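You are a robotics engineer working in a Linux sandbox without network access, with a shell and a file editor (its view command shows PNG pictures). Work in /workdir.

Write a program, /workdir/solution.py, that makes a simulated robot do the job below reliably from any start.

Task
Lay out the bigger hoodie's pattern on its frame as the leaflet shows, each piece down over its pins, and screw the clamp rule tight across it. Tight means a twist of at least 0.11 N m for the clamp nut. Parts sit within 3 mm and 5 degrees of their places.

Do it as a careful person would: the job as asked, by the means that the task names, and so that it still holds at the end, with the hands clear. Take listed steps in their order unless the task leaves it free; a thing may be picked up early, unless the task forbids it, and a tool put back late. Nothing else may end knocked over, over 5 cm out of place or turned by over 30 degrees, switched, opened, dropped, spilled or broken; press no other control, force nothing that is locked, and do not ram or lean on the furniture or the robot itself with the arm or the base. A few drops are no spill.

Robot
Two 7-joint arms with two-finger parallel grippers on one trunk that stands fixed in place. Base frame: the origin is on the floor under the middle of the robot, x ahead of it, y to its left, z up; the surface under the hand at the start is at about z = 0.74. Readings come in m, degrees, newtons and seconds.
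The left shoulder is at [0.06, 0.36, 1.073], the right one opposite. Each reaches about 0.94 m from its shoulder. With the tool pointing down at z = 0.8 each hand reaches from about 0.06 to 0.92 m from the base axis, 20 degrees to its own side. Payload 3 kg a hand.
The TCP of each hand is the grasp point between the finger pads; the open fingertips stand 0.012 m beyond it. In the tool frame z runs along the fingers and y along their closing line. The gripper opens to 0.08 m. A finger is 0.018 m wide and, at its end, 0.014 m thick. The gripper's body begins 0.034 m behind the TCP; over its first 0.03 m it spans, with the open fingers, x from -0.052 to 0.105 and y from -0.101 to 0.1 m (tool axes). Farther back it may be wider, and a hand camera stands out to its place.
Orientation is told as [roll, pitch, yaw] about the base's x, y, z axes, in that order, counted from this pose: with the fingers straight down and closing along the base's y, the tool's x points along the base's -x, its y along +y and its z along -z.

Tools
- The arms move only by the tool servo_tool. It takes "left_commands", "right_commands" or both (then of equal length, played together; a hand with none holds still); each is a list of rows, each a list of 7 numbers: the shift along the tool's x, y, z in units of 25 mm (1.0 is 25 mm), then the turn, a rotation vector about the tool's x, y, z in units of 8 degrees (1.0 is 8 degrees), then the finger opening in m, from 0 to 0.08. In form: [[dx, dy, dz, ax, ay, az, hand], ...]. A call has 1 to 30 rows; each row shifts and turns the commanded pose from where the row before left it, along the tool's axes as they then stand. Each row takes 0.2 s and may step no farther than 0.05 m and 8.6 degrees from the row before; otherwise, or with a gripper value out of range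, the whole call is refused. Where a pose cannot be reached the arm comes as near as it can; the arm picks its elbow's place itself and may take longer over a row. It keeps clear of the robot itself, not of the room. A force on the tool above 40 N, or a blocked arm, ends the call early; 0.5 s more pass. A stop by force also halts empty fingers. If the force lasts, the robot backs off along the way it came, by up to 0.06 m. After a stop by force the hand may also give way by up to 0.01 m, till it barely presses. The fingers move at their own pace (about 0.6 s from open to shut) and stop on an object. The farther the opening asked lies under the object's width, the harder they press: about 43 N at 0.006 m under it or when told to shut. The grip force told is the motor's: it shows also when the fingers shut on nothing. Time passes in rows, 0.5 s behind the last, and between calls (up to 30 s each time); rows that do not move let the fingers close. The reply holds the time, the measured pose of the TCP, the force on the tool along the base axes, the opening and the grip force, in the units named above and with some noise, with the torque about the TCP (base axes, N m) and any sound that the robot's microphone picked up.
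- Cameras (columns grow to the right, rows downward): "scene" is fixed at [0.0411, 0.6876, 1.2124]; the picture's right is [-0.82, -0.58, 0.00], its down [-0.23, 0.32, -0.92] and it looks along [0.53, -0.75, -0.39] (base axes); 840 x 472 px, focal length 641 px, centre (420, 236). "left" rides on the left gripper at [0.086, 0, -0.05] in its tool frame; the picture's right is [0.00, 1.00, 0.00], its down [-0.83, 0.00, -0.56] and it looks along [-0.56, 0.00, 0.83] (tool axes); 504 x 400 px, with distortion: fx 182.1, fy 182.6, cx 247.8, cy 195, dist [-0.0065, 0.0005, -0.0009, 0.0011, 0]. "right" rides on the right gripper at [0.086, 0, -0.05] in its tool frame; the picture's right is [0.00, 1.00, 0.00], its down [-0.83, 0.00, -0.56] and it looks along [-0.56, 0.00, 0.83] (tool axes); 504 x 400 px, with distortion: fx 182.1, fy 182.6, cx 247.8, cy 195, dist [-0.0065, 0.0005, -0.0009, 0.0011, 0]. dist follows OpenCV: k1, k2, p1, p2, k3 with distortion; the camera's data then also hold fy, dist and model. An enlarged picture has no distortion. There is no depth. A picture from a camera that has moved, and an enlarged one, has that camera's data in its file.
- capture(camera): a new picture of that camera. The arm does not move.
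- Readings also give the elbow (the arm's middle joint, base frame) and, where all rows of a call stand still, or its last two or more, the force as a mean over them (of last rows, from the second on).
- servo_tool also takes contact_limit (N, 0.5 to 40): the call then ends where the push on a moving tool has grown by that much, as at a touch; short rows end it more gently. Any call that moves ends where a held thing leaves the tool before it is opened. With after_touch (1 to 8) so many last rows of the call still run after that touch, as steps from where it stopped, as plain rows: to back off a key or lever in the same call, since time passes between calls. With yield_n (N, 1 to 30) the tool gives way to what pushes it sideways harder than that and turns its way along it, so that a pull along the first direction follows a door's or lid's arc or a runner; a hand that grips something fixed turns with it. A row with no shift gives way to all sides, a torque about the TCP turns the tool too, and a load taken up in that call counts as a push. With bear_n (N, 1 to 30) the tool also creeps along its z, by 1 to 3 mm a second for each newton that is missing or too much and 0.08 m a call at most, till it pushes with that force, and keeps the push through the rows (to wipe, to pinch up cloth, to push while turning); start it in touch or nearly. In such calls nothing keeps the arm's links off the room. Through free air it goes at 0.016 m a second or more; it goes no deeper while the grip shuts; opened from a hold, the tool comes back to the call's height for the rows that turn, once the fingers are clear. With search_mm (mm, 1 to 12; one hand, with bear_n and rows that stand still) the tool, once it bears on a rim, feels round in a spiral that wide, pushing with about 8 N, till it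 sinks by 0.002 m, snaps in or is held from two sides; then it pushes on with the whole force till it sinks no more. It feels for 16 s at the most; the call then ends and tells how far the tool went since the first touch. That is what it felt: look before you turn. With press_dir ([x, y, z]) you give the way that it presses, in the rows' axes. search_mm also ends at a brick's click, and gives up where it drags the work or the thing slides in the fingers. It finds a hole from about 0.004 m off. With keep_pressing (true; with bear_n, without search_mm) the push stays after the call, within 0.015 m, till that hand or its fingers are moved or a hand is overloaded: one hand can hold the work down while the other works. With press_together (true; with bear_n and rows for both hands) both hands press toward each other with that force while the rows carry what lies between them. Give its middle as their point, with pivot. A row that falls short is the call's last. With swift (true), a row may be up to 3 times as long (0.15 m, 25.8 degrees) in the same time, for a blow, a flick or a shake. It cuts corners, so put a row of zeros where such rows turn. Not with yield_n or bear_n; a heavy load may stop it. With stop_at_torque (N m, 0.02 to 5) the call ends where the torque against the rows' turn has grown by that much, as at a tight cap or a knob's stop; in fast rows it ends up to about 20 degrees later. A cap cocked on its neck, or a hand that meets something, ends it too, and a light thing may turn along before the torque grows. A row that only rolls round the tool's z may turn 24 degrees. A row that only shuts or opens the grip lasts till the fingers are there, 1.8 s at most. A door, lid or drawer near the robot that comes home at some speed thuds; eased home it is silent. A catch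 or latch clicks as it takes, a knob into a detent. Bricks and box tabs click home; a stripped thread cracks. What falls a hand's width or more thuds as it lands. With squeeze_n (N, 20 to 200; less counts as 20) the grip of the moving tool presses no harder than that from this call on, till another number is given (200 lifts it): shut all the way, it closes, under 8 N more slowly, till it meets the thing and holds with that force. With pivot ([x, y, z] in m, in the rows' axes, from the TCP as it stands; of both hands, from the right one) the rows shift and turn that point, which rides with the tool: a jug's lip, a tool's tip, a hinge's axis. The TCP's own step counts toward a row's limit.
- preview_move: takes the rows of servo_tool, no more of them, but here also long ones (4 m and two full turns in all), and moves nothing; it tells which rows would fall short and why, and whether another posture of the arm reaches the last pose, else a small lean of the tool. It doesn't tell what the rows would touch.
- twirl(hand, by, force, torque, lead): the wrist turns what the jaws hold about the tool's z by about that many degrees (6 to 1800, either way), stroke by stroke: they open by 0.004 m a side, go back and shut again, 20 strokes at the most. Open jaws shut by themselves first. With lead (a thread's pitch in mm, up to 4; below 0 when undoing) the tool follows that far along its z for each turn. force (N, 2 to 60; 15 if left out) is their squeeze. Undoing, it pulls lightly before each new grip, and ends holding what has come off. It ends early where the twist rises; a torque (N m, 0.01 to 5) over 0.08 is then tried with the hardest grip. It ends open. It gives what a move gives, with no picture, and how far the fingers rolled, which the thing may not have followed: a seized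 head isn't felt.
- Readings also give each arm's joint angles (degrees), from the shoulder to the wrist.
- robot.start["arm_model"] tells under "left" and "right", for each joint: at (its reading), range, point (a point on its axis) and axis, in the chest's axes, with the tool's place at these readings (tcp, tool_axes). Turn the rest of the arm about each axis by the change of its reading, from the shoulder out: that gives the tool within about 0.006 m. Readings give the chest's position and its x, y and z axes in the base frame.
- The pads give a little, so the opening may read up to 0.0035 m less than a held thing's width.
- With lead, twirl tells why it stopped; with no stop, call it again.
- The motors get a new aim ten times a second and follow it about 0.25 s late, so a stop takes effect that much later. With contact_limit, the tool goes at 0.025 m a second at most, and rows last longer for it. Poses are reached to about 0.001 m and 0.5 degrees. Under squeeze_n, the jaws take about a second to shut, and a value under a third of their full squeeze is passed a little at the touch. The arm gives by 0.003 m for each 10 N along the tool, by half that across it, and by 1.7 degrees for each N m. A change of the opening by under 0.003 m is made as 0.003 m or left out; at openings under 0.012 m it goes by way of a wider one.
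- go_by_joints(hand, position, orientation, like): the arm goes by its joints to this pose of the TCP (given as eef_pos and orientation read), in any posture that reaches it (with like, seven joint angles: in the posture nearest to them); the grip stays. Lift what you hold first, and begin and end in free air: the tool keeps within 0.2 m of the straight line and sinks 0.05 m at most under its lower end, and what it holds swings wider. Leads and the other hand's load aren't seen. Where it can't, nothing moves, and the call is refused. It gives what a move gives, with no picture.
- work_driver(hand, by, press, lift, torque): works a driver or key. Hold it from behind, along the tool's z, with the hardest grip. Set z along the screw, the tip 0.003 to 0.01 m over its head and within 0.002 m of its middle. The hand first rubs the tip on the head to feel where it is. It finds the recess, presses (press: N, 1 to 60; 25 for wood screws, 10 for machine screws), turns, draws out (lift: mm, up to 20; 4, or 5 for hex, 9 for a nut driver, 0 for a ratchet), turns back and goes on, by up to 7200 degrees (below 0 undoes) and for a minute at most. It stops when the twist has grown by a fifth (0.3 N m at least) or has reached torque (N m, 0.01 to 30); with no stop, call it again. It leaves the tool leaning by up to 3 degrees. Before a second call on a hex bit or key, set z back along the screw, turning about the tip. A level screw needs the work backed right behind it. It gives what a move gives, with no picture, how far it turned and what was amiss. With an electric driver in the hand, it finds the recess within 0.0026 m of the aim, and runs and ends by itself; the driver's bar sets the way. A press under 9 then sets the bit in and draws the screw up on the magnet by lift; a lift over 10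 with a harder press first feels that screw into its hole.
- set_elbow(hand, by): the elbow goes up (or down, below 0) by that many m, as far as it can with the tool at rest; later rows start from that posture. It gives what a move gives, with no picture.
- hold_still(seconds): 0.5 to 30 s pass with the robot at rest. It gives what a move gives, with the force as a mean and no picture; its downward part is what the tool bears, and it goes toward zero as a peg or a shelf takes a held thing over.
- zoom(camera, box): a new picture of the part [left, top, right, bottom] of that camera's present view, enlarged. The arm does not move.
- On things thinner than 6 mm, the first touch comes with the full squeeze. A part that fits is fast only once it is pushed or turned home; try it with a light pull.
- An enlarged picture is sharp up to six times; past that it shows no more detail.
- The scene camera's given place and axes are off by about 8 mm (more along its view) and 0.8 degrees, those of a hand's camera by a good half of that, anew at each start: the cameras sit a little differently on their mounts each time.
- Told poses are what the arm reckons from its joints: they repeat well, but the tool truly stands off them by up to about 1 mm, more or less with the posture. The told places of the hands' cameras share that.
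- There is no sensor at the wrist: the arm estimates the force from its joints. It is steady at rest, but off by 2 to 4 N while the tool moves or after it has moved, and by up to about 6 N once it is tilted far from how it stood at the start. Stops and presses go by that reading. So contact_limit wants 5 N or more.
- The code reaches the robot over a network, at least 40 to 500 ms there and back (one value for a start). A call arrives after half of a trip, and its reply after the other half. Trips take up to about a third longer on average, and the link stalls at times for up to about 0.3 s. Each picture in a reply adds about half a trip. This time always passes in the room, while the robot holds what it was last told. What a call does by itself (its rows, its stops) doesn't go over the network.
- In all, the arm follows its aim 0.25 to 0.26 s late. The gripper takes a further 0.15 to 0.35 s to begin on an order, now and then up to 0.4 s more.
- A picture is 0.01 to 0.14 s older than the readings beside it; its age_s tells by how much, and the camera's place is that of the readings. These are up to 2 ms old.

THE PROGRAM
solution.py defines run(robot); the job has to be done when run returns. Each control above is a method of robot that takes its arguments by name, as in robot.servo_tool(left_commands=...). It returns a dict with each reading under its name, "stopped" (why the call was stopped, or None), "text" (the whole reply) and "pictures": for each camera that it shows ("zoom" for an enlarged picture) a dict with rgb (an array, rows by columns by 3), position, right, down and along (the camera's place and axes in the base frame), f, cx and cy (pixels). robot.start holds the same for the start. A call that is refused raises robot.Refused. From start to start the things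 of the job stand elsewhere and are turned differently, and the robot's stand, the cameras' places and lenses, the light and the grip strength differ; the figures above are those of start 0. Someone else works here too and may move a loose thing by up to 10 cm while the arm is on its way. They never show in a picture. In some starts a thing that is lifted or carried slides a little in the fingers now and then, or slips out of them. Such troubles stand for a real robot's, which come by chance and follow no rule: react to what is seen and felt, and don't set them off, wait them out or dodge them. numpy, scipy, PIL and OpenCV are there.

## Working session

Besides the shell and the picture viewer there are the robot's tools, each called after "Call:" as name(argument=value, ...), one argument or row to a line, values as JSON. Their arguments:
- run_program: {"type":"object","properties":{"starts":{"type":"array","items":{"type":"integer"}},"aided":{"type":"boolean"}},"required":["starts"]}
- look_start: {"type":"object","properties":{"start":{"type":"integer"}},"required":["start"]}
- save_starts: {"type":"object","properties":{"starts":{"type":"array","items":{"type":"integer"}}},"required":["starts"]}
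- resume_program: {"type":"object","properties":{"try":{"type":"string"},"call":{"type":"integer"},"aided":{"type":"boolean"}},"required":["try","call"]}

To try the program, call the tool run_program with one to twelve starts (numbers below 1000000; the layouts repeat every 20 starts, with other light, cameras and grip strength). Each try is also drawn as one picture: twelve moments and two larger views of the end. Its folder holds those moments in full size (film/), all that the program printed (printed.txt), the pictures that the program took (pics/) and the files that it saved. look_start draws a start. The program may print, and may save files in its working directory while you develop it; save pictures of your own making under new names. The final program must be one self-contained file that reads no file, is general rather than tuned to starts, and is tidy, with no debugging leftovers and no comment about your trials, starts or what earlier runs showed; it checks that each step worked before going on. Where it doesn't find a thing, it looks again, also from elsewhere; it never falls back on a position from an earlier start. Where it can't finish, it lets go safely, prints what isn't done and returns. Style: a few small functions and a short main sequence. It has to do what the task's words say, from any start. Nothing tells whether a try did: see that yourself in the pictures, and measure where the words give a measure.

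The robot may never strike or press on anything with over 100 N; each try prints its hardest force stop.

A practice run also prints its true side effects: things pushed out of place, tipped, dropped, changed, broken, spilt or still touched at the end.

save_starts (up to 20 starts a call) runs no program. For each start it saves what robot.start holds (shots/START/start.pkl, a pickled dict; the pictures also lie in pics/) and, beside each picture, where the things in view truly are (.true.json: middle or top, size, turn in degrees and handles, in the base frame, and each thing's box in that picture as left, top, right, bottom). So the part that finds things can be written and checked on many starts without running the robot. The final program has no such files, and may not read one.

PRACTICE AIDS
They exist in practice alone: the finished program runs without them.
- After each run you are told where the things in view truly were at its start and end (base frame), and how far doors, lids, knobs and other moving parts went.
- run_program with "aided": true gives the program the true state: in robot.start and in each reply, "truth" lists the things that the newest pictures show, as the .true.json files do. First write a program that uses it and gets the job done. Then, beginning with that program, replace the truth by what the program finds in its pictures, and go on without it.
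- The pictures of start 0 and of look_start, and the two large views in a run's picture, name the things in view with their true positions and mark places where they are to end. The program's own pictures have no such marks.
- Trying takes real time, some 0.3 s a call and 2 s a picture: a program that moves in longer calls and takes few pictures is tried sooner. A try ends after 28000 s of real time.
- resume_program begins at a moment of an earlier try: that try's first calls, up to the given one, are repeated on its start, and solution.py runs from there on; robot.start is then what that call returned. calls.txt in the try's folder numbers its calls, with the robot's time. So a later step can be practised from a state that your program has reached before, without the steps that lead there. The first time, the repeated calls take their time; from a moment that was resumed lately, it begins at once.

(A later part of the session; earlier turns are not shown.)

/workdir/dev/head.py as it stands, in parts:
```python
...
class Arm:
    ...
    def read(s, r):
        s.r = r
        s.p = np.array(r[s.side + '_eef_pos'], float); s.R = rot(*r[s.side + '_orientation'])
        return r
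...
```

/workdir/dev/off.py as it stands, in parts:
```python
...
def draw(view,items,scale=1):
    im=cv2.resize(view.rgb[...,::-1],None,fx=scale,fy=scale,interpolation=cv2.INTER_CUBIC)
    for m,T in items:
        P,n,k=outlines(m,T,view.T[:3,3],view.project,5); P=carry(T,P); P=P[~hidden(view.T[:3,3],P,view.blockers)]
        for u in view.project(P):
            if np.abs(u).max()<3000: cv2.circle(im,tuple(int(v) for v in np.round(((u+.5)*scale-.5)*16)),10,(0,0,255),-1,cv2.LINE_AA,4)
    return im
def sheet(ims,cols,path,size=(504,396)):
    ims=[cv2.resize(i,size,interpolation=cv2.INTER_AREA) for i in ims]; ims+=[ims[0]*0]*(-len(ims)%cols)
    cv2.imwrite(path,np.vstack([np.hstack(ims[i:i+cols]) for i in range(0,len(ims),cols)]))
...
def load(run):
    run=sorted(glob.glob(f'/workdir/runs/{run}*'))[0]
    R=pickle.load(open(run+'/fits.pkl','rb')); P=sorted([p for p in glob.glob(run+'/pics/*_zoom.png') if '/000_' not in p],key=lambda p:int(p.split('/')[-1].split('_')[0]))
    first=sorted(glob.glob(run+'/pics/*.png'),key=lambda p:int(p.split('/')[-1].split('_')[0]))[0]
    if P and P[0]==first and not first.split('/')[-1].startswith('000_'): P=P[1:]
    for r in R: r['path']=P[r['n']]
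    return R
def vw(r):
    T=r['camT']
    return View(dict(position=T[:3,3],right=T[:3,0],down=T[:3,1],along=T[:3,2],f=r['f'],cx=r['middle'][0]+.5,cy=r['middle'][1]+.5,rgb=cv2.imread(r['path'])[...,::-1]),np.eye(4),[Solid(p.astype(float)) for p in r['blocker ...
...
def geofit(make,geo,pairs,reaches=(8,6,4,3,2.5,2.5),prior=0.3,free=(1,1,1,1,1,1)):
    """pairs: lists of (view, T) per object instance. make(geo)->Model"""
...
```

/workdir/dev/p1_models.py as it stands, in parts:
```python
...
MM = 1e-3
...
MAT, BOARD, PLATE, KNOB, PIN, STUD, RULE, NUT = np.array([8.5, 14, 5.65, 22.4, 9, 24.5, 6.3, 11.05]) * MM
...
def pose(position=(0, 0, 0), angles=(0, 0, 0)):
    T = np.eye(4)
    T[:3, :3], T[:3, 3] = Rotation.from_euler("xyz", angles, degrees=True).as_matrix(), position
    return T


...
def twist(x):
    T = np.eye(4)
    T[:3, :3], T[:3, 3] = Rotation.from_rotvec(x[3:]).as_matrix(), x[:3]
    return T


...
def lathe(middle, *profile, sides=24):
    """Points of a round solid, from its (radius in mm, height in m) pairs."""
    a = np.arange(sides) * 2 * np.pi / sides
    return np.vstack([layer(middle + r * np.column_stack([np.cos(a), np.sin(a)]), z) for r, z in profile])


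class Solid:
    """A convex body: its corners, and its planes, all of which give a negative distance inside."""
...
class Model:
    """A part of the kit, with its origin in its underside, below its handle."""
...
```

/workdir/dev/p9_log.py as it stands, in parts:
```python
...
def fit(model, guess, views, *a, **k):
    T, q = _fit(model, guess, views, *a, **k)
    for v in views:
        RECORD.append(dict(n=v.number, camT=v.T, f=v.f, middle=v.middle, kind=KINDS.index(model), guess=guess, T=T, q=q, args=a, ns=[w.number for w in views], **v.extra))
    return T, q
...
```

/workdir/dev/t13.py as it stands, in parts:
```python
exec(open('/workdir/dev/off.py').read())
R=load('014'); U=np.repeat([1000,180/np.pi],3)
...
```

View /workdir/tmp/a.png

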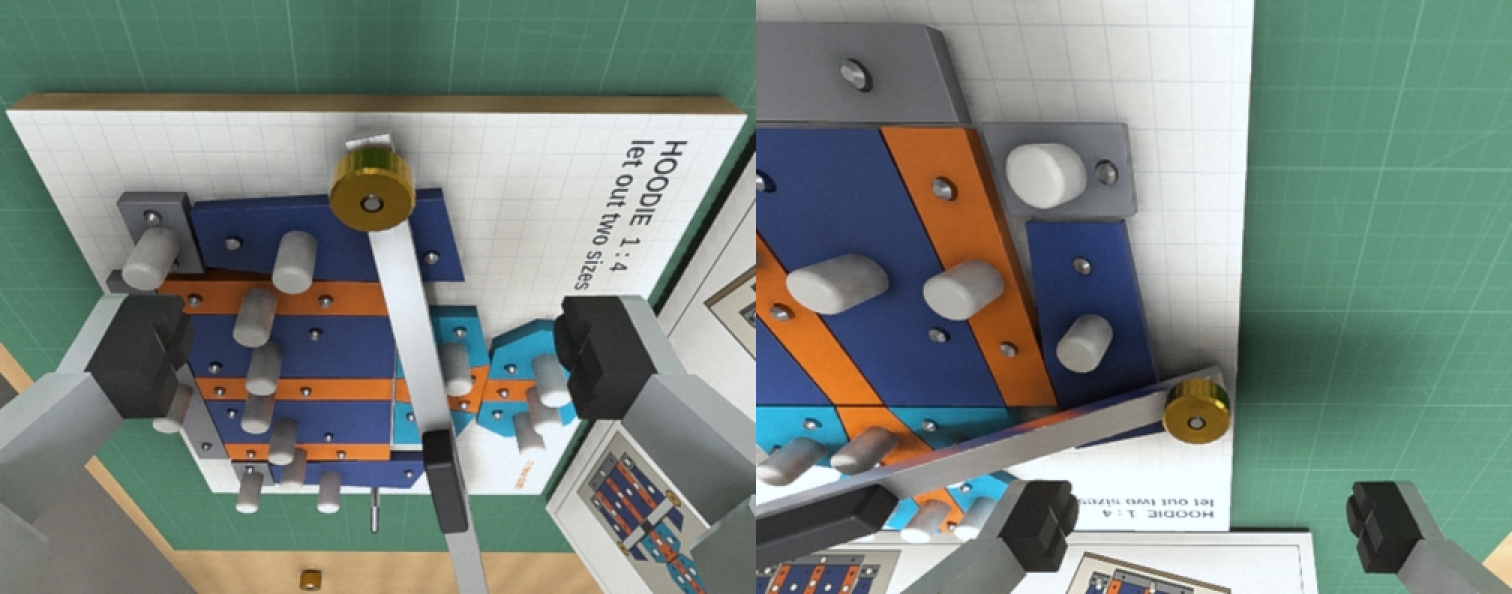

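```bash
cd /workdir; cat > dev/t14.py <<'E'
exec(open('/workdir/dev/off.py').read())
R=load('018'); U=np.repeat([1000,180/np.pi],3)
last=lambda n:[r for r in R if r['n']==n][-1]
vs=[]
for n in (1,5):
    r=last(n); v=vw(r); T=last(1)['T']
    best=max((fit(CLAMP_NUT,pose((dx*MM,dy*MM,dz*MM))@T,[v],(4,5),4) for dx in (-3,0,3) for dy in (-3,0,3) for dz in (-2,2)),key=lambda x:x[1]); print(best[1]); vs.append([(v,best[0])])
def make(g):
    cr,c=g; m=CLAMP_NUT
    col=lathe((0,0),(cr,0),(cr,-c*MM))
    return Model('n',m.shapes+[col],m.solids+[Solid(col)],NUT)
geo,per,med=geofit(make,[7.3,3.5],vs,reaches=(8,5,3,2.5),prior=0.05); print(geo,med)
m=make(geo); ims=[draw(p[0][0],[(m,p[0][1]@twist(per[i]))],1.3) for i,p in enumerate(vs)]
R=load('014')
for n in (76,):
    r=[r for r in R if r['n']==n][-1]; ims.append(draw(vw(r),[(CLAMP_NUT,r['T'])],1.3))
sheet(ims,3,'tmp/a.png',(655,515))
E
python3 dev/t14.py
```

```text
0.9496769762210674
0.9834474140037849
[7.43 3.  ] 0.2580146157120271
```

View /workdir/tmp/a.png

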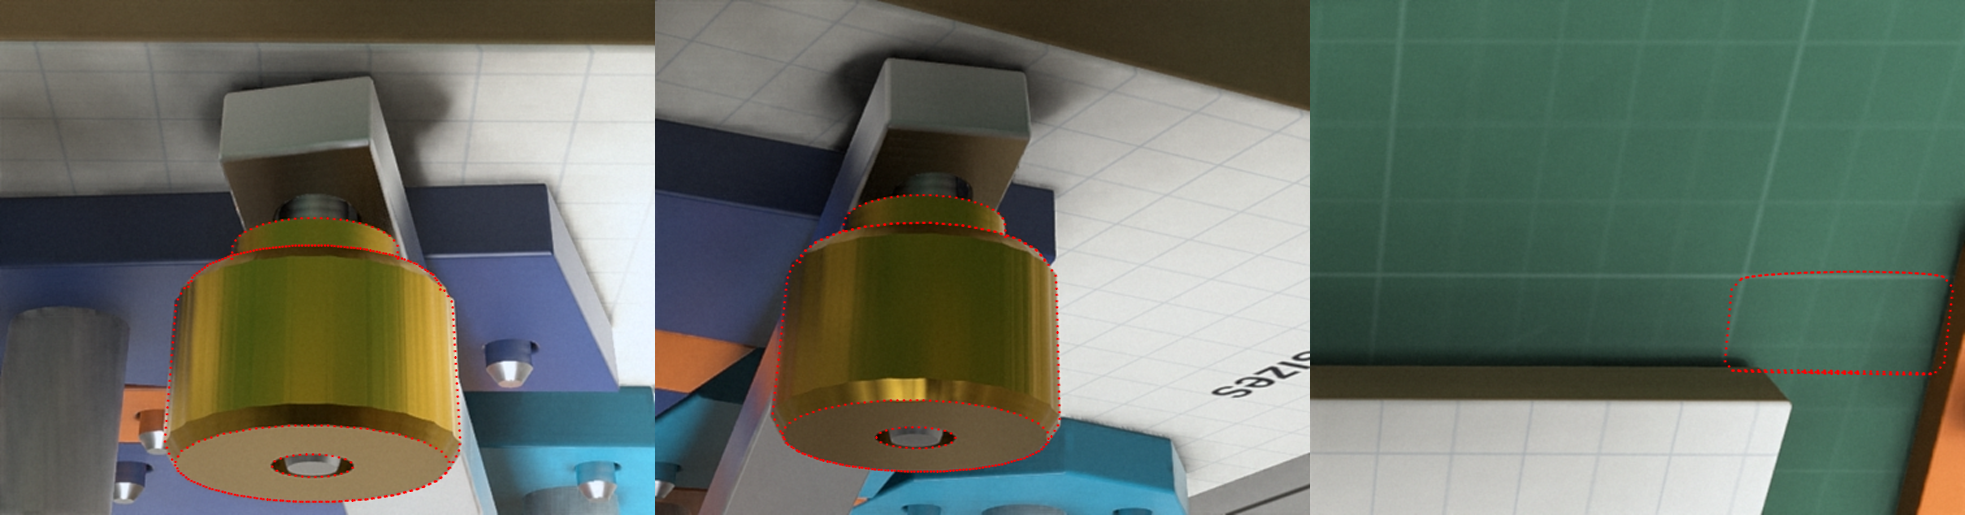

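```bash
cd /workdir && ls && wc -l dev/*.py && cat dev/p1_models.py
```

```text
dev
pics
runs
shots
solution.py
start0
tmp
    26 dev/base.py
    62 dev/calib0.py
    26 dev/cam.py
    56 dev/geo0.py
    38 dev/geo1.py
    45 dev/geo2.py
    64 dev/head.py
    68 dev/off.py
   226 dev/p1_models.py
   179 dev/p1_old.py
   147 dev/p2_old.py
   200 dev/p2_vision.py
    90 dev/p3_arm.py
   230 dev/p4_bench.py
   201 dev/p4_v1.py
   202 dev/p5_job.py
   171 dev/p5_v1.py
    57 dev/p9_log.py
    10 dev/seg0.py
    28 dev/t1.py
    23 dev/t10.py
    19 dev/t11.py
    16 dev/t12.py
    14 dev/t13.py
    17 dev/t14.py
     7 dev/t2.py
    22 dev/t3.py
    36 dev/t4.py
    16 dev/t5.py
     8 dev/t6.py
    13 dev/t7.py
     6 dev/t8.py
     9 dev/t9.py
    67 dev/vis0.py
    10 dev/x_low.py
    22 dev/x_nut.py
     8 dev/x_prev.py
    21 dev/x_probe.py
    29 dev/x_survey.py
  2489 total
"""Lays the hoodie pattern out on its pin frame and screws the clamp rule down across it.

Everything is found by matching the edges of 3-D models to the pictures of the hand cameras.
Poses are 4 x 4 matrices in m; the drawings below are in mm, in the frame's own axes: from the
middle of its top, x toward the leaflet, y to the left, z up.
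"""
from dataclasses import dataclass
from functools import lru_cache
from itertools import product

import cv2
import numpy as np
from scipy.spatial import ConvexHull
from scipy.spatial.transform import Rotation

MM = 1e-3
TABLE_Z = 0.74
MAT, BOARD, PLATE, KNOB, PIN, STUD, RULE, NUT = np.array([8.5, 14, 5.65, 22.4, 9, 24.5, 6.3, 11.05]) * MM
TIP = 11 * MM                                   # fingertips beyond the TCP
HOVER = 36 * MM                                 # how far the hand stands off before and after a grip

# name: outline, holes, knob; of mirrored pairs, the left one
PATTERN = {
    "hood gusset": ([(106, 10), (106, -10), (53, -10), (53, 10)], [(97, 0), (62, 0)], (79.5, 0)),
    "neck insert": ([(52, 23), (52, -23), (9, -10), (9, 10)], [(44, 12), (44, -12)], (26, 0)),
    "centre strip": ([(8, 10), (8, -10), (-86, -10), (-86, 10)], [(-34, 0), (-76, 0)], (-55, 0)),
    "front": ([(8, 60), (8, 11), (-86, 11), (-86, 60)], [(-26, 49), (-74, 22)], (-48, 35)),
    "hood half": ([(106, 11), (103, 34), (90, 49), (70, 51), (53, 36), (53, 11)], [(91, 36), (62, 22)], (77, 27)),
    "yoke": ([(52, 24), (42, 60), (9, 60), (9, 11)], [(35, 51), (18, 25)], (33, 36)),
    "hem band": ([(-87, 82), (-87, -82), (-105, -82), (-105, 82)], [(-96, 62), (-96, -62)], (-96, 0)),
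    "side panel": ([(8, 82), (8, 61), (-86, 61), (-86, 82)], [(-20, 71.5), (-72, 71.5)], (-46, 71.5)),
    "cuff": ([(-65, 123), (-65, 87), (-87, 87), (-87, 123)], [(-76, 117), (-76, 93)], (-76, 105)),
    "sleeve": ([(22, 126), (34, 83), (-14, 83), (-64, 91.5), (-64, 119)], [(20, 98), (-51, 105)], (-28, 104)),
}
STUDS = [(-1, 140), (-1, -140)]


class Stuck(Exception):
    """The job can't go on."""


# ---------------------------------------------------------------- poses and solids

def pose(position=(0, 0, 0), angles=(0, 0, 0)):
    T = np.eye(4)
    T[:3, :3], T[:3, 3] = Rotation.from_euler("xyz", angles, degrees=True).as_matrix(), position
    return T


DOWN = pose(angles=(0, 180, 0))                 # the tool's axes at orientation 0, 0, 0
inv = np.linalg.inv


def twist(x):
    T = np.eye(4)
    T[:3, :3], T[:3, 3] = Rotation.from_rotvec(x[3:]).as_matrix(), x[:3]
    return T


def untwist(T):
    return np.r_[T[:3, 3], Rotation.from_matrix(T[:3, :3]).as_rotvec()]


def carry(T, points):
    return points @ T[:3, :3].T + T[:3, 3]


def raised(T, by):
    return pose((0, 0, by)) @ T


def lowest(T, points):
    return carry(T, points)[:, 2].min()


def tilt_of(T):
    return np.degrees(np.arccos(np.clip(T[2, 2], -1, 1)))


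def yaw_of(T):
    return np.degrees(np.arctan2(T[1, 0], T[0, 0]))


def within(A, B, mm, degrees):
    miss = untwist(inv(A) @ B)
    return np.linalg.norm(miss[:3]) < mm * MM and np.linalg.norm(miss[3:]) < np.radians(degrees)


def layer(outline, z):
    return np.column_stack([np.array(outline) * MM, np.full(len(outline), z)])


def rectangle(x, y):
    return [(x, y), (x, -y), (-x, -y), (-x, y)]


def block(xs, ys, zs):
    return np.array([(x, y, z) for x in xs for y in ys for z in zs]) * MM


def lathe(middle, *profile, sides=24):
    """Points of a round solid, from its (radius in mm, height in m) pairs."""
    a = np.arange(sides) * 2 * np.pi / sides
    return np.vstack([layer(middle + r * np.column_stack([np.cos(a), np.sin(a)]), z) for r, z in profile])


class Solid:
    """A convex body: its corners, and its planes, all of which give a negative distance inside."""

    def __init__(self, points, planes=None):
        self.points, self.middle = points, points.mean(0)
        self.planes = np.unique(ConvexHull(points).equations.round(7), axis=0) if planes is None else planes
        self.radius = np.linalg.norm(points - self.middle, axis=1).max()

    def distances(self, points):
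        return points @ self.planes[:, :3].T + self.planes[:, 3]

    def gap(self, other):
        return max(self.distances(other.points).min(0).max(), other.distances(self.points).min(0).max())


def placed(T, solids):
    back = inv(T)
    return [Solid(carry(T, solid.points), solid.planes @ back) for solid in solids]


def prism(outline, bottom, top):
    return Solid(np.vstack([layer(outline, bottom), layer(outline, top)]))


def hidden(eye, points, solids):
    """Which points a solid hides from the eye."""
    out = np.zeros(len(points), bool)
    for solid in solids:
        a, b = solid.distances(eye) + 0.3 * MM, solid.distances(points) + 0.3 * MM
        with np.errstate(all="ignore"):
            t = a / (a - b)
        out |= np.where(a > b, t, 0).max(1, initial=0) < np.where(a < b, t, 1).min(1, initial=1)
    return out


def gaps(solids, obstacles):
    """The gaps between the solids and those obstacles that are near them."""
    middles, radii = np.array([o.middle for o in obstacles]), np.array([o.radius for o in obstacles])
    return np.array([1.0] + [solid.gap(obstacles[i]) for solid in solids for i in np.flatnonzero(
        np.linalg.norm(middles - solid.middle, axis=1) < radii + solid.radius + 10 * MM)])


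# ---------------------------------------------------------------- the kit

class Model:
    """A part of the kit, with its origin in its underside, below its handle."""

    def __init__(self, name, shapes, solids, face=0.0, symmetry=360, width=0.0, grip_height=0.0):
        self.name, self.solids = name, solids
        self.shapes = shapes                    # convex point sets whose outlines show as edges, the two faces first
        self.face = face                        # height of the upper face
        self.symmetry = symmetry                # degrees after which it looks the same
        self.width = width                      # between the fingers
        self.grip_height = grip_height          # of the fingertips
        self.points = np.vstack([solid.points for solid in solids])
        self.radius = np.linalg.norm(self.points[:, :2], axis=1).max()


def plate(name, outline, holes, bore, thick, handle, *rest):
    faces = [layer(outline, z) for z in (thick, 0)]
    rims = [lathe(hole, (bore, z)) for z in (thick, 0) for hole in holes]
    return Model(name, faces + rims + [handle], [prism(outline, 0, thick), Solid(handle)], thick, *rest)


def piece(name, side):
    outline, holes, _ = ((np.array(v) - PATTERN[name][2]) * (1, side) for v in PATTERN[name])
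    knob = lathe((0, 0), (6.55, PLATE), (6.55, KNOB - 1.2 * MM), (5.85, KNOB))
    symmetry = 180 if name in ("hood gusset", "hem band", "cuff") else 360
    outline = outline - 0.1 * np.sign(outline - outline.mean(0))
    return plate(name, outline, holes, 3.05, PLATE, knob, symmetry, 13 * MM, PIN + 2.5 * MM)


def frame_model():
    spots = {(x, y * side) for _, holes, _ in PATTERN.values() for x, y in holes for side in (1, -1)}
    pins = [lathe(spot, (2.47, 0), (2.47, PIN - 1.3 * MM), (1.45, PIN), sides=16) for spot in sorted(spots)]
    studs = [lathe(spot, (2.95, 0), (2.95, STUD - 1.6 * MM), (1.95, STUD), sides=16) for spot in STUDS]
    board = rectangle(113.7, 154.7)
    return Model("frame", [layer(board, 0)] + studs + pins, [prism(board, -BOARD, 0)]), [Solid(p) for p in studs + pins]


def rule_model():
    handle = np.vstack([layer(rectangle(6 - i, 22 - j), RULE + z * MM) for i, j, z in
                        [(1, 1, 0), (0, 1, 1), (1, 0, 1), (0, 1, 13), (1, 0, 13), (1, 1, 14)]])
    return plate("clamp rule", rectangle(7, 149.7), [(0, 140), (0, -140)], 3.75, RULE, handle, 180, 44 * MM, RULE + 2.5 * MM)


def nut_model():
    rims = [lathe((0, 0), (r, z)) for r in (11.1, 3.3) for z in (NUT, 0)]
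    body = lathe((0, 0), (11.1, 0), (12.05, 1.15 * MM), (12.05, NUT - 1.15 * MM), (11.1, NUT))
    return Model("clamp nut", rims + [body], [Solid(body)], NUT, 30, 24 * MM, 3 * MM)


def leaflet_steps():
    """(model, seat on the frame) of every part, in the leaflet's order."""
    steps = []
    for name, (_, _, (x, y)) in PATTERN.items():
        for side in (1, -1) if y else (1,):
            alike = side < 0 and name in ("side panel", "cuff")
            steps.append((steps[-1][0] if alike else piece(name, side), pose((x * MM, y * side * MM, 0))))
    steps.append((CLAMP_RULE, pose((STUDS[0][0] * MM, 0, PLATE))))
    return steps + [(CLAMP_NUT, pose((x * MM, y * MM, PLATE + RULE))) for x, y in STUDS]


(FRAME, POSTS), CLAMP_RULE, CLAMP_NUT = frame_model(), rule_model(), nut_model()
BARE_BOARD = Model("board", FRAME.shapes[:1], FRAME.solids)
STEPS = leaflet_steps()
LEAFLET = Solid(np.vstack([block((129, 330), (-216, 216), [-14]), block((289, 330), (-216, 216), [254])]))
CAMERA = Solid(block((68, 107), (-20, 20), (-46, -100)))


@lru_cache
def hand_solids(opening):
    """The fingers and the gripper's body in the tool's axes."""
    inner = opening / MM / 2
    fingers = [block((-x, x), s * (inner + np.array(ys)), zs) for s in (1, -1)
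               for x, ys, zs in [(9.3, (0, 14.7), (-7, 11.2)), (11, (5, 26.5), (-38, -22))]]
    necks = [np.vstack([block((-10, 10), s * (inner + np.array(ys)), [z]) for ys, z in [((7, 14.7), -6), ((12, 26.5), -24)]])
             for s in (1, -1)]
    body = np.vstack([block((-20, 20), (-102, 102), (-36, -110)), block((-31, 31), (-40, 40), (-36, -110))])
    return [Solid(points) for points in fingers + necks + [body, block((-53, -30), (-17, 17), (-46, -84))]]
```

```bash
cd /workdir && cat dev/p2_vision.py && cat dev/p3_arm.py
```

```text
# ---------------------------------------------------------------- seeing

class View:
    """An enlarged picture, with the pose of its camera and the solids that stand in its way."""

    def __init__(self, picture, correction, blockers):
        axes = np.column_stack([picture["right"], picture["down"], picture["along"]])
        self.T = twist(np.r_[picture["position"], Rotation.from_matrix(axes).as_rotvec()]) @ correction
        self.f, self.middle = picture["f"], np.array([picture["cx"], picture["cy"]]) - 0.5
        self.rgb, self.blockers = picture["rgb"], blockers
        self.colours = cv2.GaussianBlur(self.rgb.astype(np.float32) + 25, (0, 0), 0.8)
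        self.unexplained = np.pad(np.ones(np.array(self.rgb.shape[:2]) - 8, np.uint8), 4)

    def project(self, points):
        seen = (points - self.T[:3, 3]) @ self.T[:3, :3]
        return seen[..., :2] / np.maximum(seen[..., 2:], 0.01) * self.f + self.middle

    def covers(self, pixels):
        return ((pixels > 3) & (pixels < np.array(self.rgb.shape[1::-1]) - 4)).all(-1)

    def pixels_per_mm(self, points):
        return self.f * MM / np.linalg.norm(points - self.T[:3, 3], axis=1).min()

    def slid(self, T, by):
        """A pose raised along the line of sight."""
        ray = T[:3, 3] - self.T[:3, 3]
        return pose(ray * by / ray[2]) @ T

    def explain(self, points, inside=False):
        """Keeps the outline of a known shape, or all of it, out of later searches."""
        hull = cv2.convexHull(self.project(points).round().astype(np.int32))
        cv2.polylines(self.unexplained, [hull], True, 0, int(3 * self.pixels_per_mm(points)) + 4)
        if inside:
            cv2.fillConvexPoly(self.unexplained, hull, 0)

    def from_above(self, middle, cells, cell):
        """The colours and the unexplained share on a level grid round the middle."""
        steps = (np.arange(cells) + 0.5 - cells / 2) * cell
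        pixels = self.project(middle + np.dstack([*np.meshgrid(steps, steps), np.zeros((cells, cells))])).astype(np.float32)
        return (np.log(cv2.remap(self.colours, pixels, None, cv2.INTER_LINEAR, borderMode=cv2.BORDER_REPLICATE)),
                cv2.remap(self.unexplained, pixels, None, cv2.INTER_NEAREST))


def outlines(model, T, eye, project, spacing):
    """Points along the model's visible outlines, with their normals in the projection and their shapes' numbers."""
    rows = []
    for number, points in enumerate(model.shapes):
        flat = project(carry(T, points))
        a = cv2.convexHull(flat.astype(np.float32), returnPoints=False)[:, 0]
        b = np.append(a[1:], a[0])
        side = flat[b] - flat[a]
        length = np.hypot(*side.T) + 1e-9
        ends = length.cumsum()
        along = (np.arange(count := min(max(int(ends[-1] / spacing), 6), 400)) + 0.5) * ends[-1] / count
        i = np.searchsorted(ends, along)
        share = ((ends[i] - along) / length[i])[:, None]
        rows.append(np.column_stack([points[a[i]] * share + points[b[i]] * (1 - share),
                                     side[i, ::-1] * (1, -1) / length[i, None], np.full(count, number)]))
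    rows = np.vstack(rows)
    rows = rows[~hidden((eye - T[:3, 3]) @ T[:3, :3], rows[:, :3], model.solids)]
    return rows[:, :3], rows[:, 3:5], rows[:, 5].astype(int)


def nearest_edges(view, pixels, normals, reach, pale=False):
    """How far along each normal the likeliest edge lies, in pixels, and how clear it is (0 to 1).

    Of a pale thing, only edges count that are darker outside than inside."""
    offsets = np.arange(-reach - 1.5, reach + 1.6, 0.5)
    spots = (pixels[:, None] + offsets[:, None] * normals[:, None]).astype(np.float32)
    profile = cv2.remap(view.colours, spots, None, cv2.INTER_LINEAR, borderMode=cv2.BORDER_REPLICATE)
    fall = (profile[:, :-4] - profile[:, 4:]) / profile.mean(1, keepdims=True) / 2
    slope = np.maximum(fall.min(2), 0) if pale else np.linalg.norm(fall, axis=2)
    offsets, before, here, after = offsets[3:-3], slope[:, :-2], slope[:, 1:-1], slope[:, 2:]
    merit = np.where((here >= before) & (here > after), np.minimum(here, 0.1 + here / 5), 0) * np.exp(-(offsets / reach) ** 2)
    best = np.arange(len(pixels)), merit.argmax(1)
    finer = (before[best] - after[best]) / (before[best] - 2 * here[best] + after[best] - 1e-9) / 4
    clarity = np.clip((here[best] - 0.02) / 0.03, 0, 1) * (merit[best] > 0)
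    return offsets[best[1]] + np.clip(finer, -0.5, 0.5), clarity


def matches(model, T, view, reach):
    """Per visible outline point: the reach, the way to its edge, the edge's clarity, the shape's number and
    the slopes of the point's pixel by the pose of the model and by that of the camera."""
    points, normals, numbers = outlines(model, T, view.T[:3, 3], view.project, 4)
    pixels = view.project(carry(T, points))
    keep = view.covers(pixels)
    keep[keep] = ~hidden(view.T[:3, 3], carry(T, points[keep]), view.blockers)
    # An edge of the far face would be mistaken for the near face's, where the side between them looks narrow.
    relative, twins = inv(view.T) @ T, points * (1, 1, -1) + (0, 0, model.face)
    far = (numbers < 2) & ((twins - points)[:, 2] * (inv(relative)[2, 3] - model.face / 2) > 0) & (model.face > 0)
    keep &= ~far | (np.abs(((view.project(carry(T, twins)) - pixels) * normals).sum(1)) > 2 * reach + 1)
    if not keep.any():
        return np.zeros((0, 16))
    points, normals = points[keep], normals[keep]
    seen = carry(relative, points)
    depth = np.maximum(seen[:, 2:], 0.01)
    push = np.column_stack([normals, -(normals * seen[:, :2] / depth).sum(1)]) * view.f / depth
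    own = push @ relative[:3, :3]
    return np.column_stack([np.full(len(points), reach), *nearest_edges(view, pixels[keep], normals, reach, model is BARE_BOARD), numbers[keep],
                            own, np.cross(points, own), -push, -np.cross(seen, push)])


def fit(model, guess, views, doubt, reach_mm=2.5, camera_doubt=(1e-4, 1e-4)):
    """Draws the model onto the edges within reach of it; gives its pose and the share of its outline that was found.

    doubt is that about the guess, in mm and degrees, for all of the model's axes or for each. With
    camera_doubt, the camera's seat on the hand is fitted too, and the views are corrected.
    """
    prior = (np.r_[np.repeat(doubt, 6 // len(doubt)), np.repeat(camera_doubt, 3)] * np.tile(np.repeat([MM, np.radians(1)], 3), 2)) ** -2.0
    scales = np.array([view.pixels_per_mm(carry(guess, np.vstack(model.shapes))) for view in views])
    T, seat, finest = guess, np.eye(4), np.maximum(0.45 * scales, 2)
    for reaches in [*np.geomspace(np.maximum(reach_mm * scales, 5), finest, 7), finest]:
        rows = np.vstack([matches(model, T, view, reach) for view, reach in zip(views, reaches)])
        if len(rows) < 15:
            return guess, 0.0
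        (reach, miss, clarity, numbers), slopes = rows[:, :4].T, rows[:, 4:]
        offset, step = np.r_[untwist(inv(guess) @ T), untwist(seat)], np.zeros(12)
        for _ in range(4):
            weights = clarity / (1 + ((miss - slopes @ step) / (0.25 * reach)) ** 2) / (0.25 * reach + 1) ** 2
            step = np.linalg.solve(slopes.T * weights @ slopes + np.diag(prior), slopes.T @ (weights * miss) - prior * offset)
        T, seat = T @ twist(step[:6]), seat @ twist(step[6:])
        for view in views:
            view.T = view.T @ twist(step[6:])
    found = clarity * (np.abs(miss - slopes @ step) < reach / 2)
    weights = np.maximum(np.bincount(numbers.astype(int)), 8)[numbers.astype(int)] ** -0.5
    return T, float(found @ weights / weights.sum())


def edge_maps(view, middle, cells, cell):
    """For eight directions, how clear an unexplained edge passes each cell of a level grid round the middle."""
    colours, unexplained = view.from_above(middle, 2 * cells, cell / 2)
    gx, gy = (cv2.Sobel(colours, cv2.CV_32F, *order) / 8 for order in ((1, 0), (0, 1)))
    xx, yy, xy = (gx * gx).sum(2), (gy * gy).sum(2), (gx * gy).sum(2)
    strength = np.clip((np.sqrt(xx + yy) - 0.025) / 0.06, 0, 1) * unexplained
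    angle = np.arctan2(2 * xy, xx - yy) / 2
    maps = [cv2.dilate(strength * np.square(np.cos(angle - k * np.pi / 8)) ** 4, np.ones((2, 2))) for k in range(8)]
    return [cv2.resize(m, (cells, cells), interpolation=cv2.INTER_AREA) for m in maps]


def clutter(view, middle, half, least, cell=2 * MM):
    """The places in a level square where unexplained edges run crosswise, strongest first."""
    span, margin = 2 * round(half / cell) + 1, 12
    dense = np.array([cv2.GaussianBlur(m, (0, 0), 10 * MM / cell) for m in edge_maps(view, middle, span + 2 * margin, cell)])
    crosswise = np.sqrt(dense[:4] * dense[4:]).mean(0)
    peaks = (crosswise * (crosswise == cv2.dilate(crosswise, np.ones((13, 13)))))[margin:-margin, margin:-margin]
    return [middle + np.array([x - span // 2, y - span // 2, 0]) * cell
            for y, x in sorted(zip(*np.nonzero(peaks > least)), key=lambda spot: -peaks[spot])]


def search(model, view, middle, half, turns, cell=2 * MM):
    """Slides the model, in each of the turns, over a level square; gives the best (score, pose) of each, best first."""
    eye, span, margin = view.T[:3, 3], 2 * round(half / cell) + 1, round(model.radius * 1.3 / cell) + 16
    maps = [m - 0.6 * cv2.blur(m, (7, 7)) for m in edge_maps(view, middle + (0, 0, model.face), span + 2 * margin, cell)]
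    level = middle[2] + model.face

    def on_grid(points):
        return (eye + (points - eye) * ((level - eye[2]) / (points[:, 2:] - eye[2])) - middle)[:, :2] / cell

    found = []
    for turn in turns:
        T = raised(turn, -lowest(turn, model.points) * (model is not FRAME))
        T[:3, 3] += middle
        points, normals, _ = outlines(model, T, eye, on_grid, 2 + model.radius / cell / 12)
        spots = np.clip(on_grid(carry(T, points)).round().astype(int) + margin, 0, 2 * margin)
        directions = (np.arctan2(normals[:, 1], normals[:, 0]) * 8 / np.pi).round().astype(int) % 8
        total = np.zeros((span, span), np.float32)
        for (x, y), k in zip(spots.tolist(), directions.tolist()):
            total += maps[k][y:y + span, x:x + span]
        _, best, _, spot = cv2.minMaxLoc(total)
        T[:2, 3] += (np.array(spot) - span // 2) * cell
        found.append((best / len(spots), T))
    return sorted(found, key=lambda item: -item[0])


@lru_cache
def turns_of(model, askew=False):
    """The ways in which a part may lie: flat or, if askew, propped up or tipped over."""
    ups = [np.array([0, 0, 1.0])]
    if askew:
        propped = [pose(angles=(tilt, 0, way))[:3, 2] for tilt in (20, 40, 60) for way in range(0, model.symmetry, 45)]
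        for up in propped + list(-Solid(model.points).planes[:, :3]):
            if np.max(np.array(ups) @ up) < np.cos(np.radians(14)):
                ups.append(up)
    full = 360 if askew else model.symmetry
    count = int(np.ceil(np.radians(full) * model.radius / (3.2 * MM)))
    rests = [twist(np.r_[0, 0, 0, Rotation.align_vectors([[0, 0, 1]], [up])[0].as_rotvec()]) for up in ups]
    return [pose(angles=(0, 0, yaw)) @ rest for yaw in np.arange(count) * full / count for rest in rests]


def patch(views, middle, colour, cell=2 * MM, cells=700):
    """The outline, in mm, of the largest level patch of a colour."""
    seen = np.zeros((cells, cells), np.uint8)
    for view in views:
        colours, unexplained = view.from_above(middle, cells, cell)
        seen |= colour(*np.moveaxis(colours, 2, 0)) & unexplained
    contours, _ = cv2.findContours(cv2.morphologyEx(seen, cv2.MORPH_OPEN, np.ones((3, 3))), cv2.RETR_EXTERNAL, cv2.CHAIN_APPROX_SIMPLE)
    large = [contour[:, 0] for contour in contours if cv2.contourArea(contour) * cell ** 2 > 0.003]
    return ((cv2.convexHull(np.vstack(large))[:, 0] + 0.5 - cells / 2) * cell + middle[:2]) / MM if large else None


# ---------------------------------------------------------------- moving

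class Arm:
    """One arm with its gripper and its camera."""

    def __init__(self, robot, side):
        self.robot, self.side, self.sign = robot, side, 1 if side == "left" else -1
        self.note(robot.start)
        self.aim, self.opening, self.correction = self.T, 0.08, np.eye(4)
        self.load, self.held = None, None       # the part in the fingers, and its pose in the tool's axes
        self.range = 0.0                        # its distance from the camera, as triangulated before the grip
        self.shoulder = np.array([0.06, 0.36 * self.sign])
        self.rest = pose((0.42, 0.42 * self.sign, 1.05)) @ DOWN
        picture = robot.start["pictures"][side]
        self.lens = picture["f"], np.array([picture["cx"], picture["cy"]]), np.array(picture["rgb"].shape[1::-1])
        self.mount = inv(self.T) @ View(picture, np.eye(4), []).T

    def note(self, reply):
        self.T = pose(reply[f"{self.side}_eef_pos"], reply[f"{self.side}_orientation"]) @ DOWN
        self.width, self.reply = reply[f"{self.side}_gripper_width"], reply

    def angles(self, T):
        """Roll, pitch and yaw of a tool pose, the yaw counted so that the wrist never passes its stop."""
        roll, pitch, yaw = Rotation.from_matrix((T @ DOWN)[:3, :3]).as_euler("xyz", degrees=True)
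        middle = -65 * self.sign
        return np.array([roll, pitch, (yaw - middle + 180) % 360 + middle - 180])

    def strain(self, T):
        """How awkward a tool pose is for this arm."""
        x, y = (T @ pose((0, 0, -0.2)))[:2, 3] - self.shoulder
        yaw = self.angles(T)[2]
        wrist = (yaw - np.degrees(np.arctan2(y, x))) * self.sign
        return ((wrist + 45) / 160) ** 12 + (np.hypot(x, y) / 0.85) ** 8 + (yaw / 500) ** 2 + (tilt_of(T @ DOWN) / 70) ** 2

    def rows(self, goals, step, turn=7.5):
        rows, last = [], self.aim
        for goal in goals:
            a, b = (np.r_[T[:3, 3], self.angles(T)] for T in (last, goal))
            count = int(np.ceil(max(np.linalg.norm((b - a)[:3]) / step, np.linalg.norm((b - a)[3:]) / turn) - 1e-6))
            for x in np.linspace(a, b, count + 1)[1:]:
                T = pose(x[:3], x[3:]) @ DOWN
                rows.append([*(untwist(inv(last) @ T) / np.repeat([0.025, np.radians(8)], 3)).tolist(), self.opening])
                last = T
        return rows + [[0] * 6 + [self.opening]]

    def reaches(self, goals):
        return "fall short" not in self.robot.preview_move(**{f"{self.side}_commands": self.rows(goals, 0.2, 40)})["text"]

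    def play(self, rows, **options):
        self.note(self.robot.servo_tool(**{f"{self.side}_commands": rows}, **options))
        return not self.reply["stopped"]

    def move(self, *goals, step=0.04, **options):
        """Goes straight through the goals; tells whether it arrived."""
        rows = self.rows(goals, step)
        arrived = all(self.play(rows[first:first + 30], **options) for first in range(0, len(rows), 30))
        self.aim = goals[-1] if arrived and within(self.T, goals[-1], 2, 1.5) else self.T
        arrived = arrived and within(self.T, goals[-1], 8, 4)
        if not arrived: log('move failed', self.side, str(self.reply['stopped'])[:18] + str(self.reply['stopped'])[30:64], untwist(inv(goals[-1]) @ self.T) * UNITS, self.reply[self.side + '_joint angles'])
        return arrived

    def settle(self, goal, **options):
        """Goes to a pose nearby and takes out the error that friction leaves."""
        for _ in range(4):
            if within(self.T, goal, 0.25, 0.15) or not self.move(self.aim @ inv(self.T) @ goal, step=0.01, **options):
                break

    def set_opening(self, opening):
        self.opening = opening
        self.play(self.rows([], 1) * 4)

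    def solids(self):
        return placed(self.T, hand_solids(round(self.width, 3)))

    def points(self):
        """The corners of the hand and its load, in the tool's axes."""
        load = [carry(self.held, self.load.model.points)] if self.load else []
        return np.vstack([solid.points for solid in hand_solids(self.opening) + [CAMERA]] + load)

    def look(self, middle, radius, blockers=()):
        """An enlarged picture of a level disc."""
        f, centre, size = self.lens
        seen = carry(inv(self.T @ self.mount), middle + lathe((0, 0), (radius / MM, -8 * MM), (radius / MM, 16 * MM)))
        pixels = np.clip(seen[:, :2] / np.maximum(seen[:, 2:], 0.01) * f + centre, 0, size)
        extent = size * np.clip((np.ptp(pixels, axis=0) / size).max(), 1 / 6, 1)
        corner = np.clip((pixels.min(0) + pixels.max(0) - extent) / 2, 0, size - extent)
        picture = self.robot.zoom(camera=self.side, box=[int(v) for v in (*corner, *(corner + extent))])["pictures"]["zoom"]
        return View(picture, self.correction, self.solids() + list(blockers))
```

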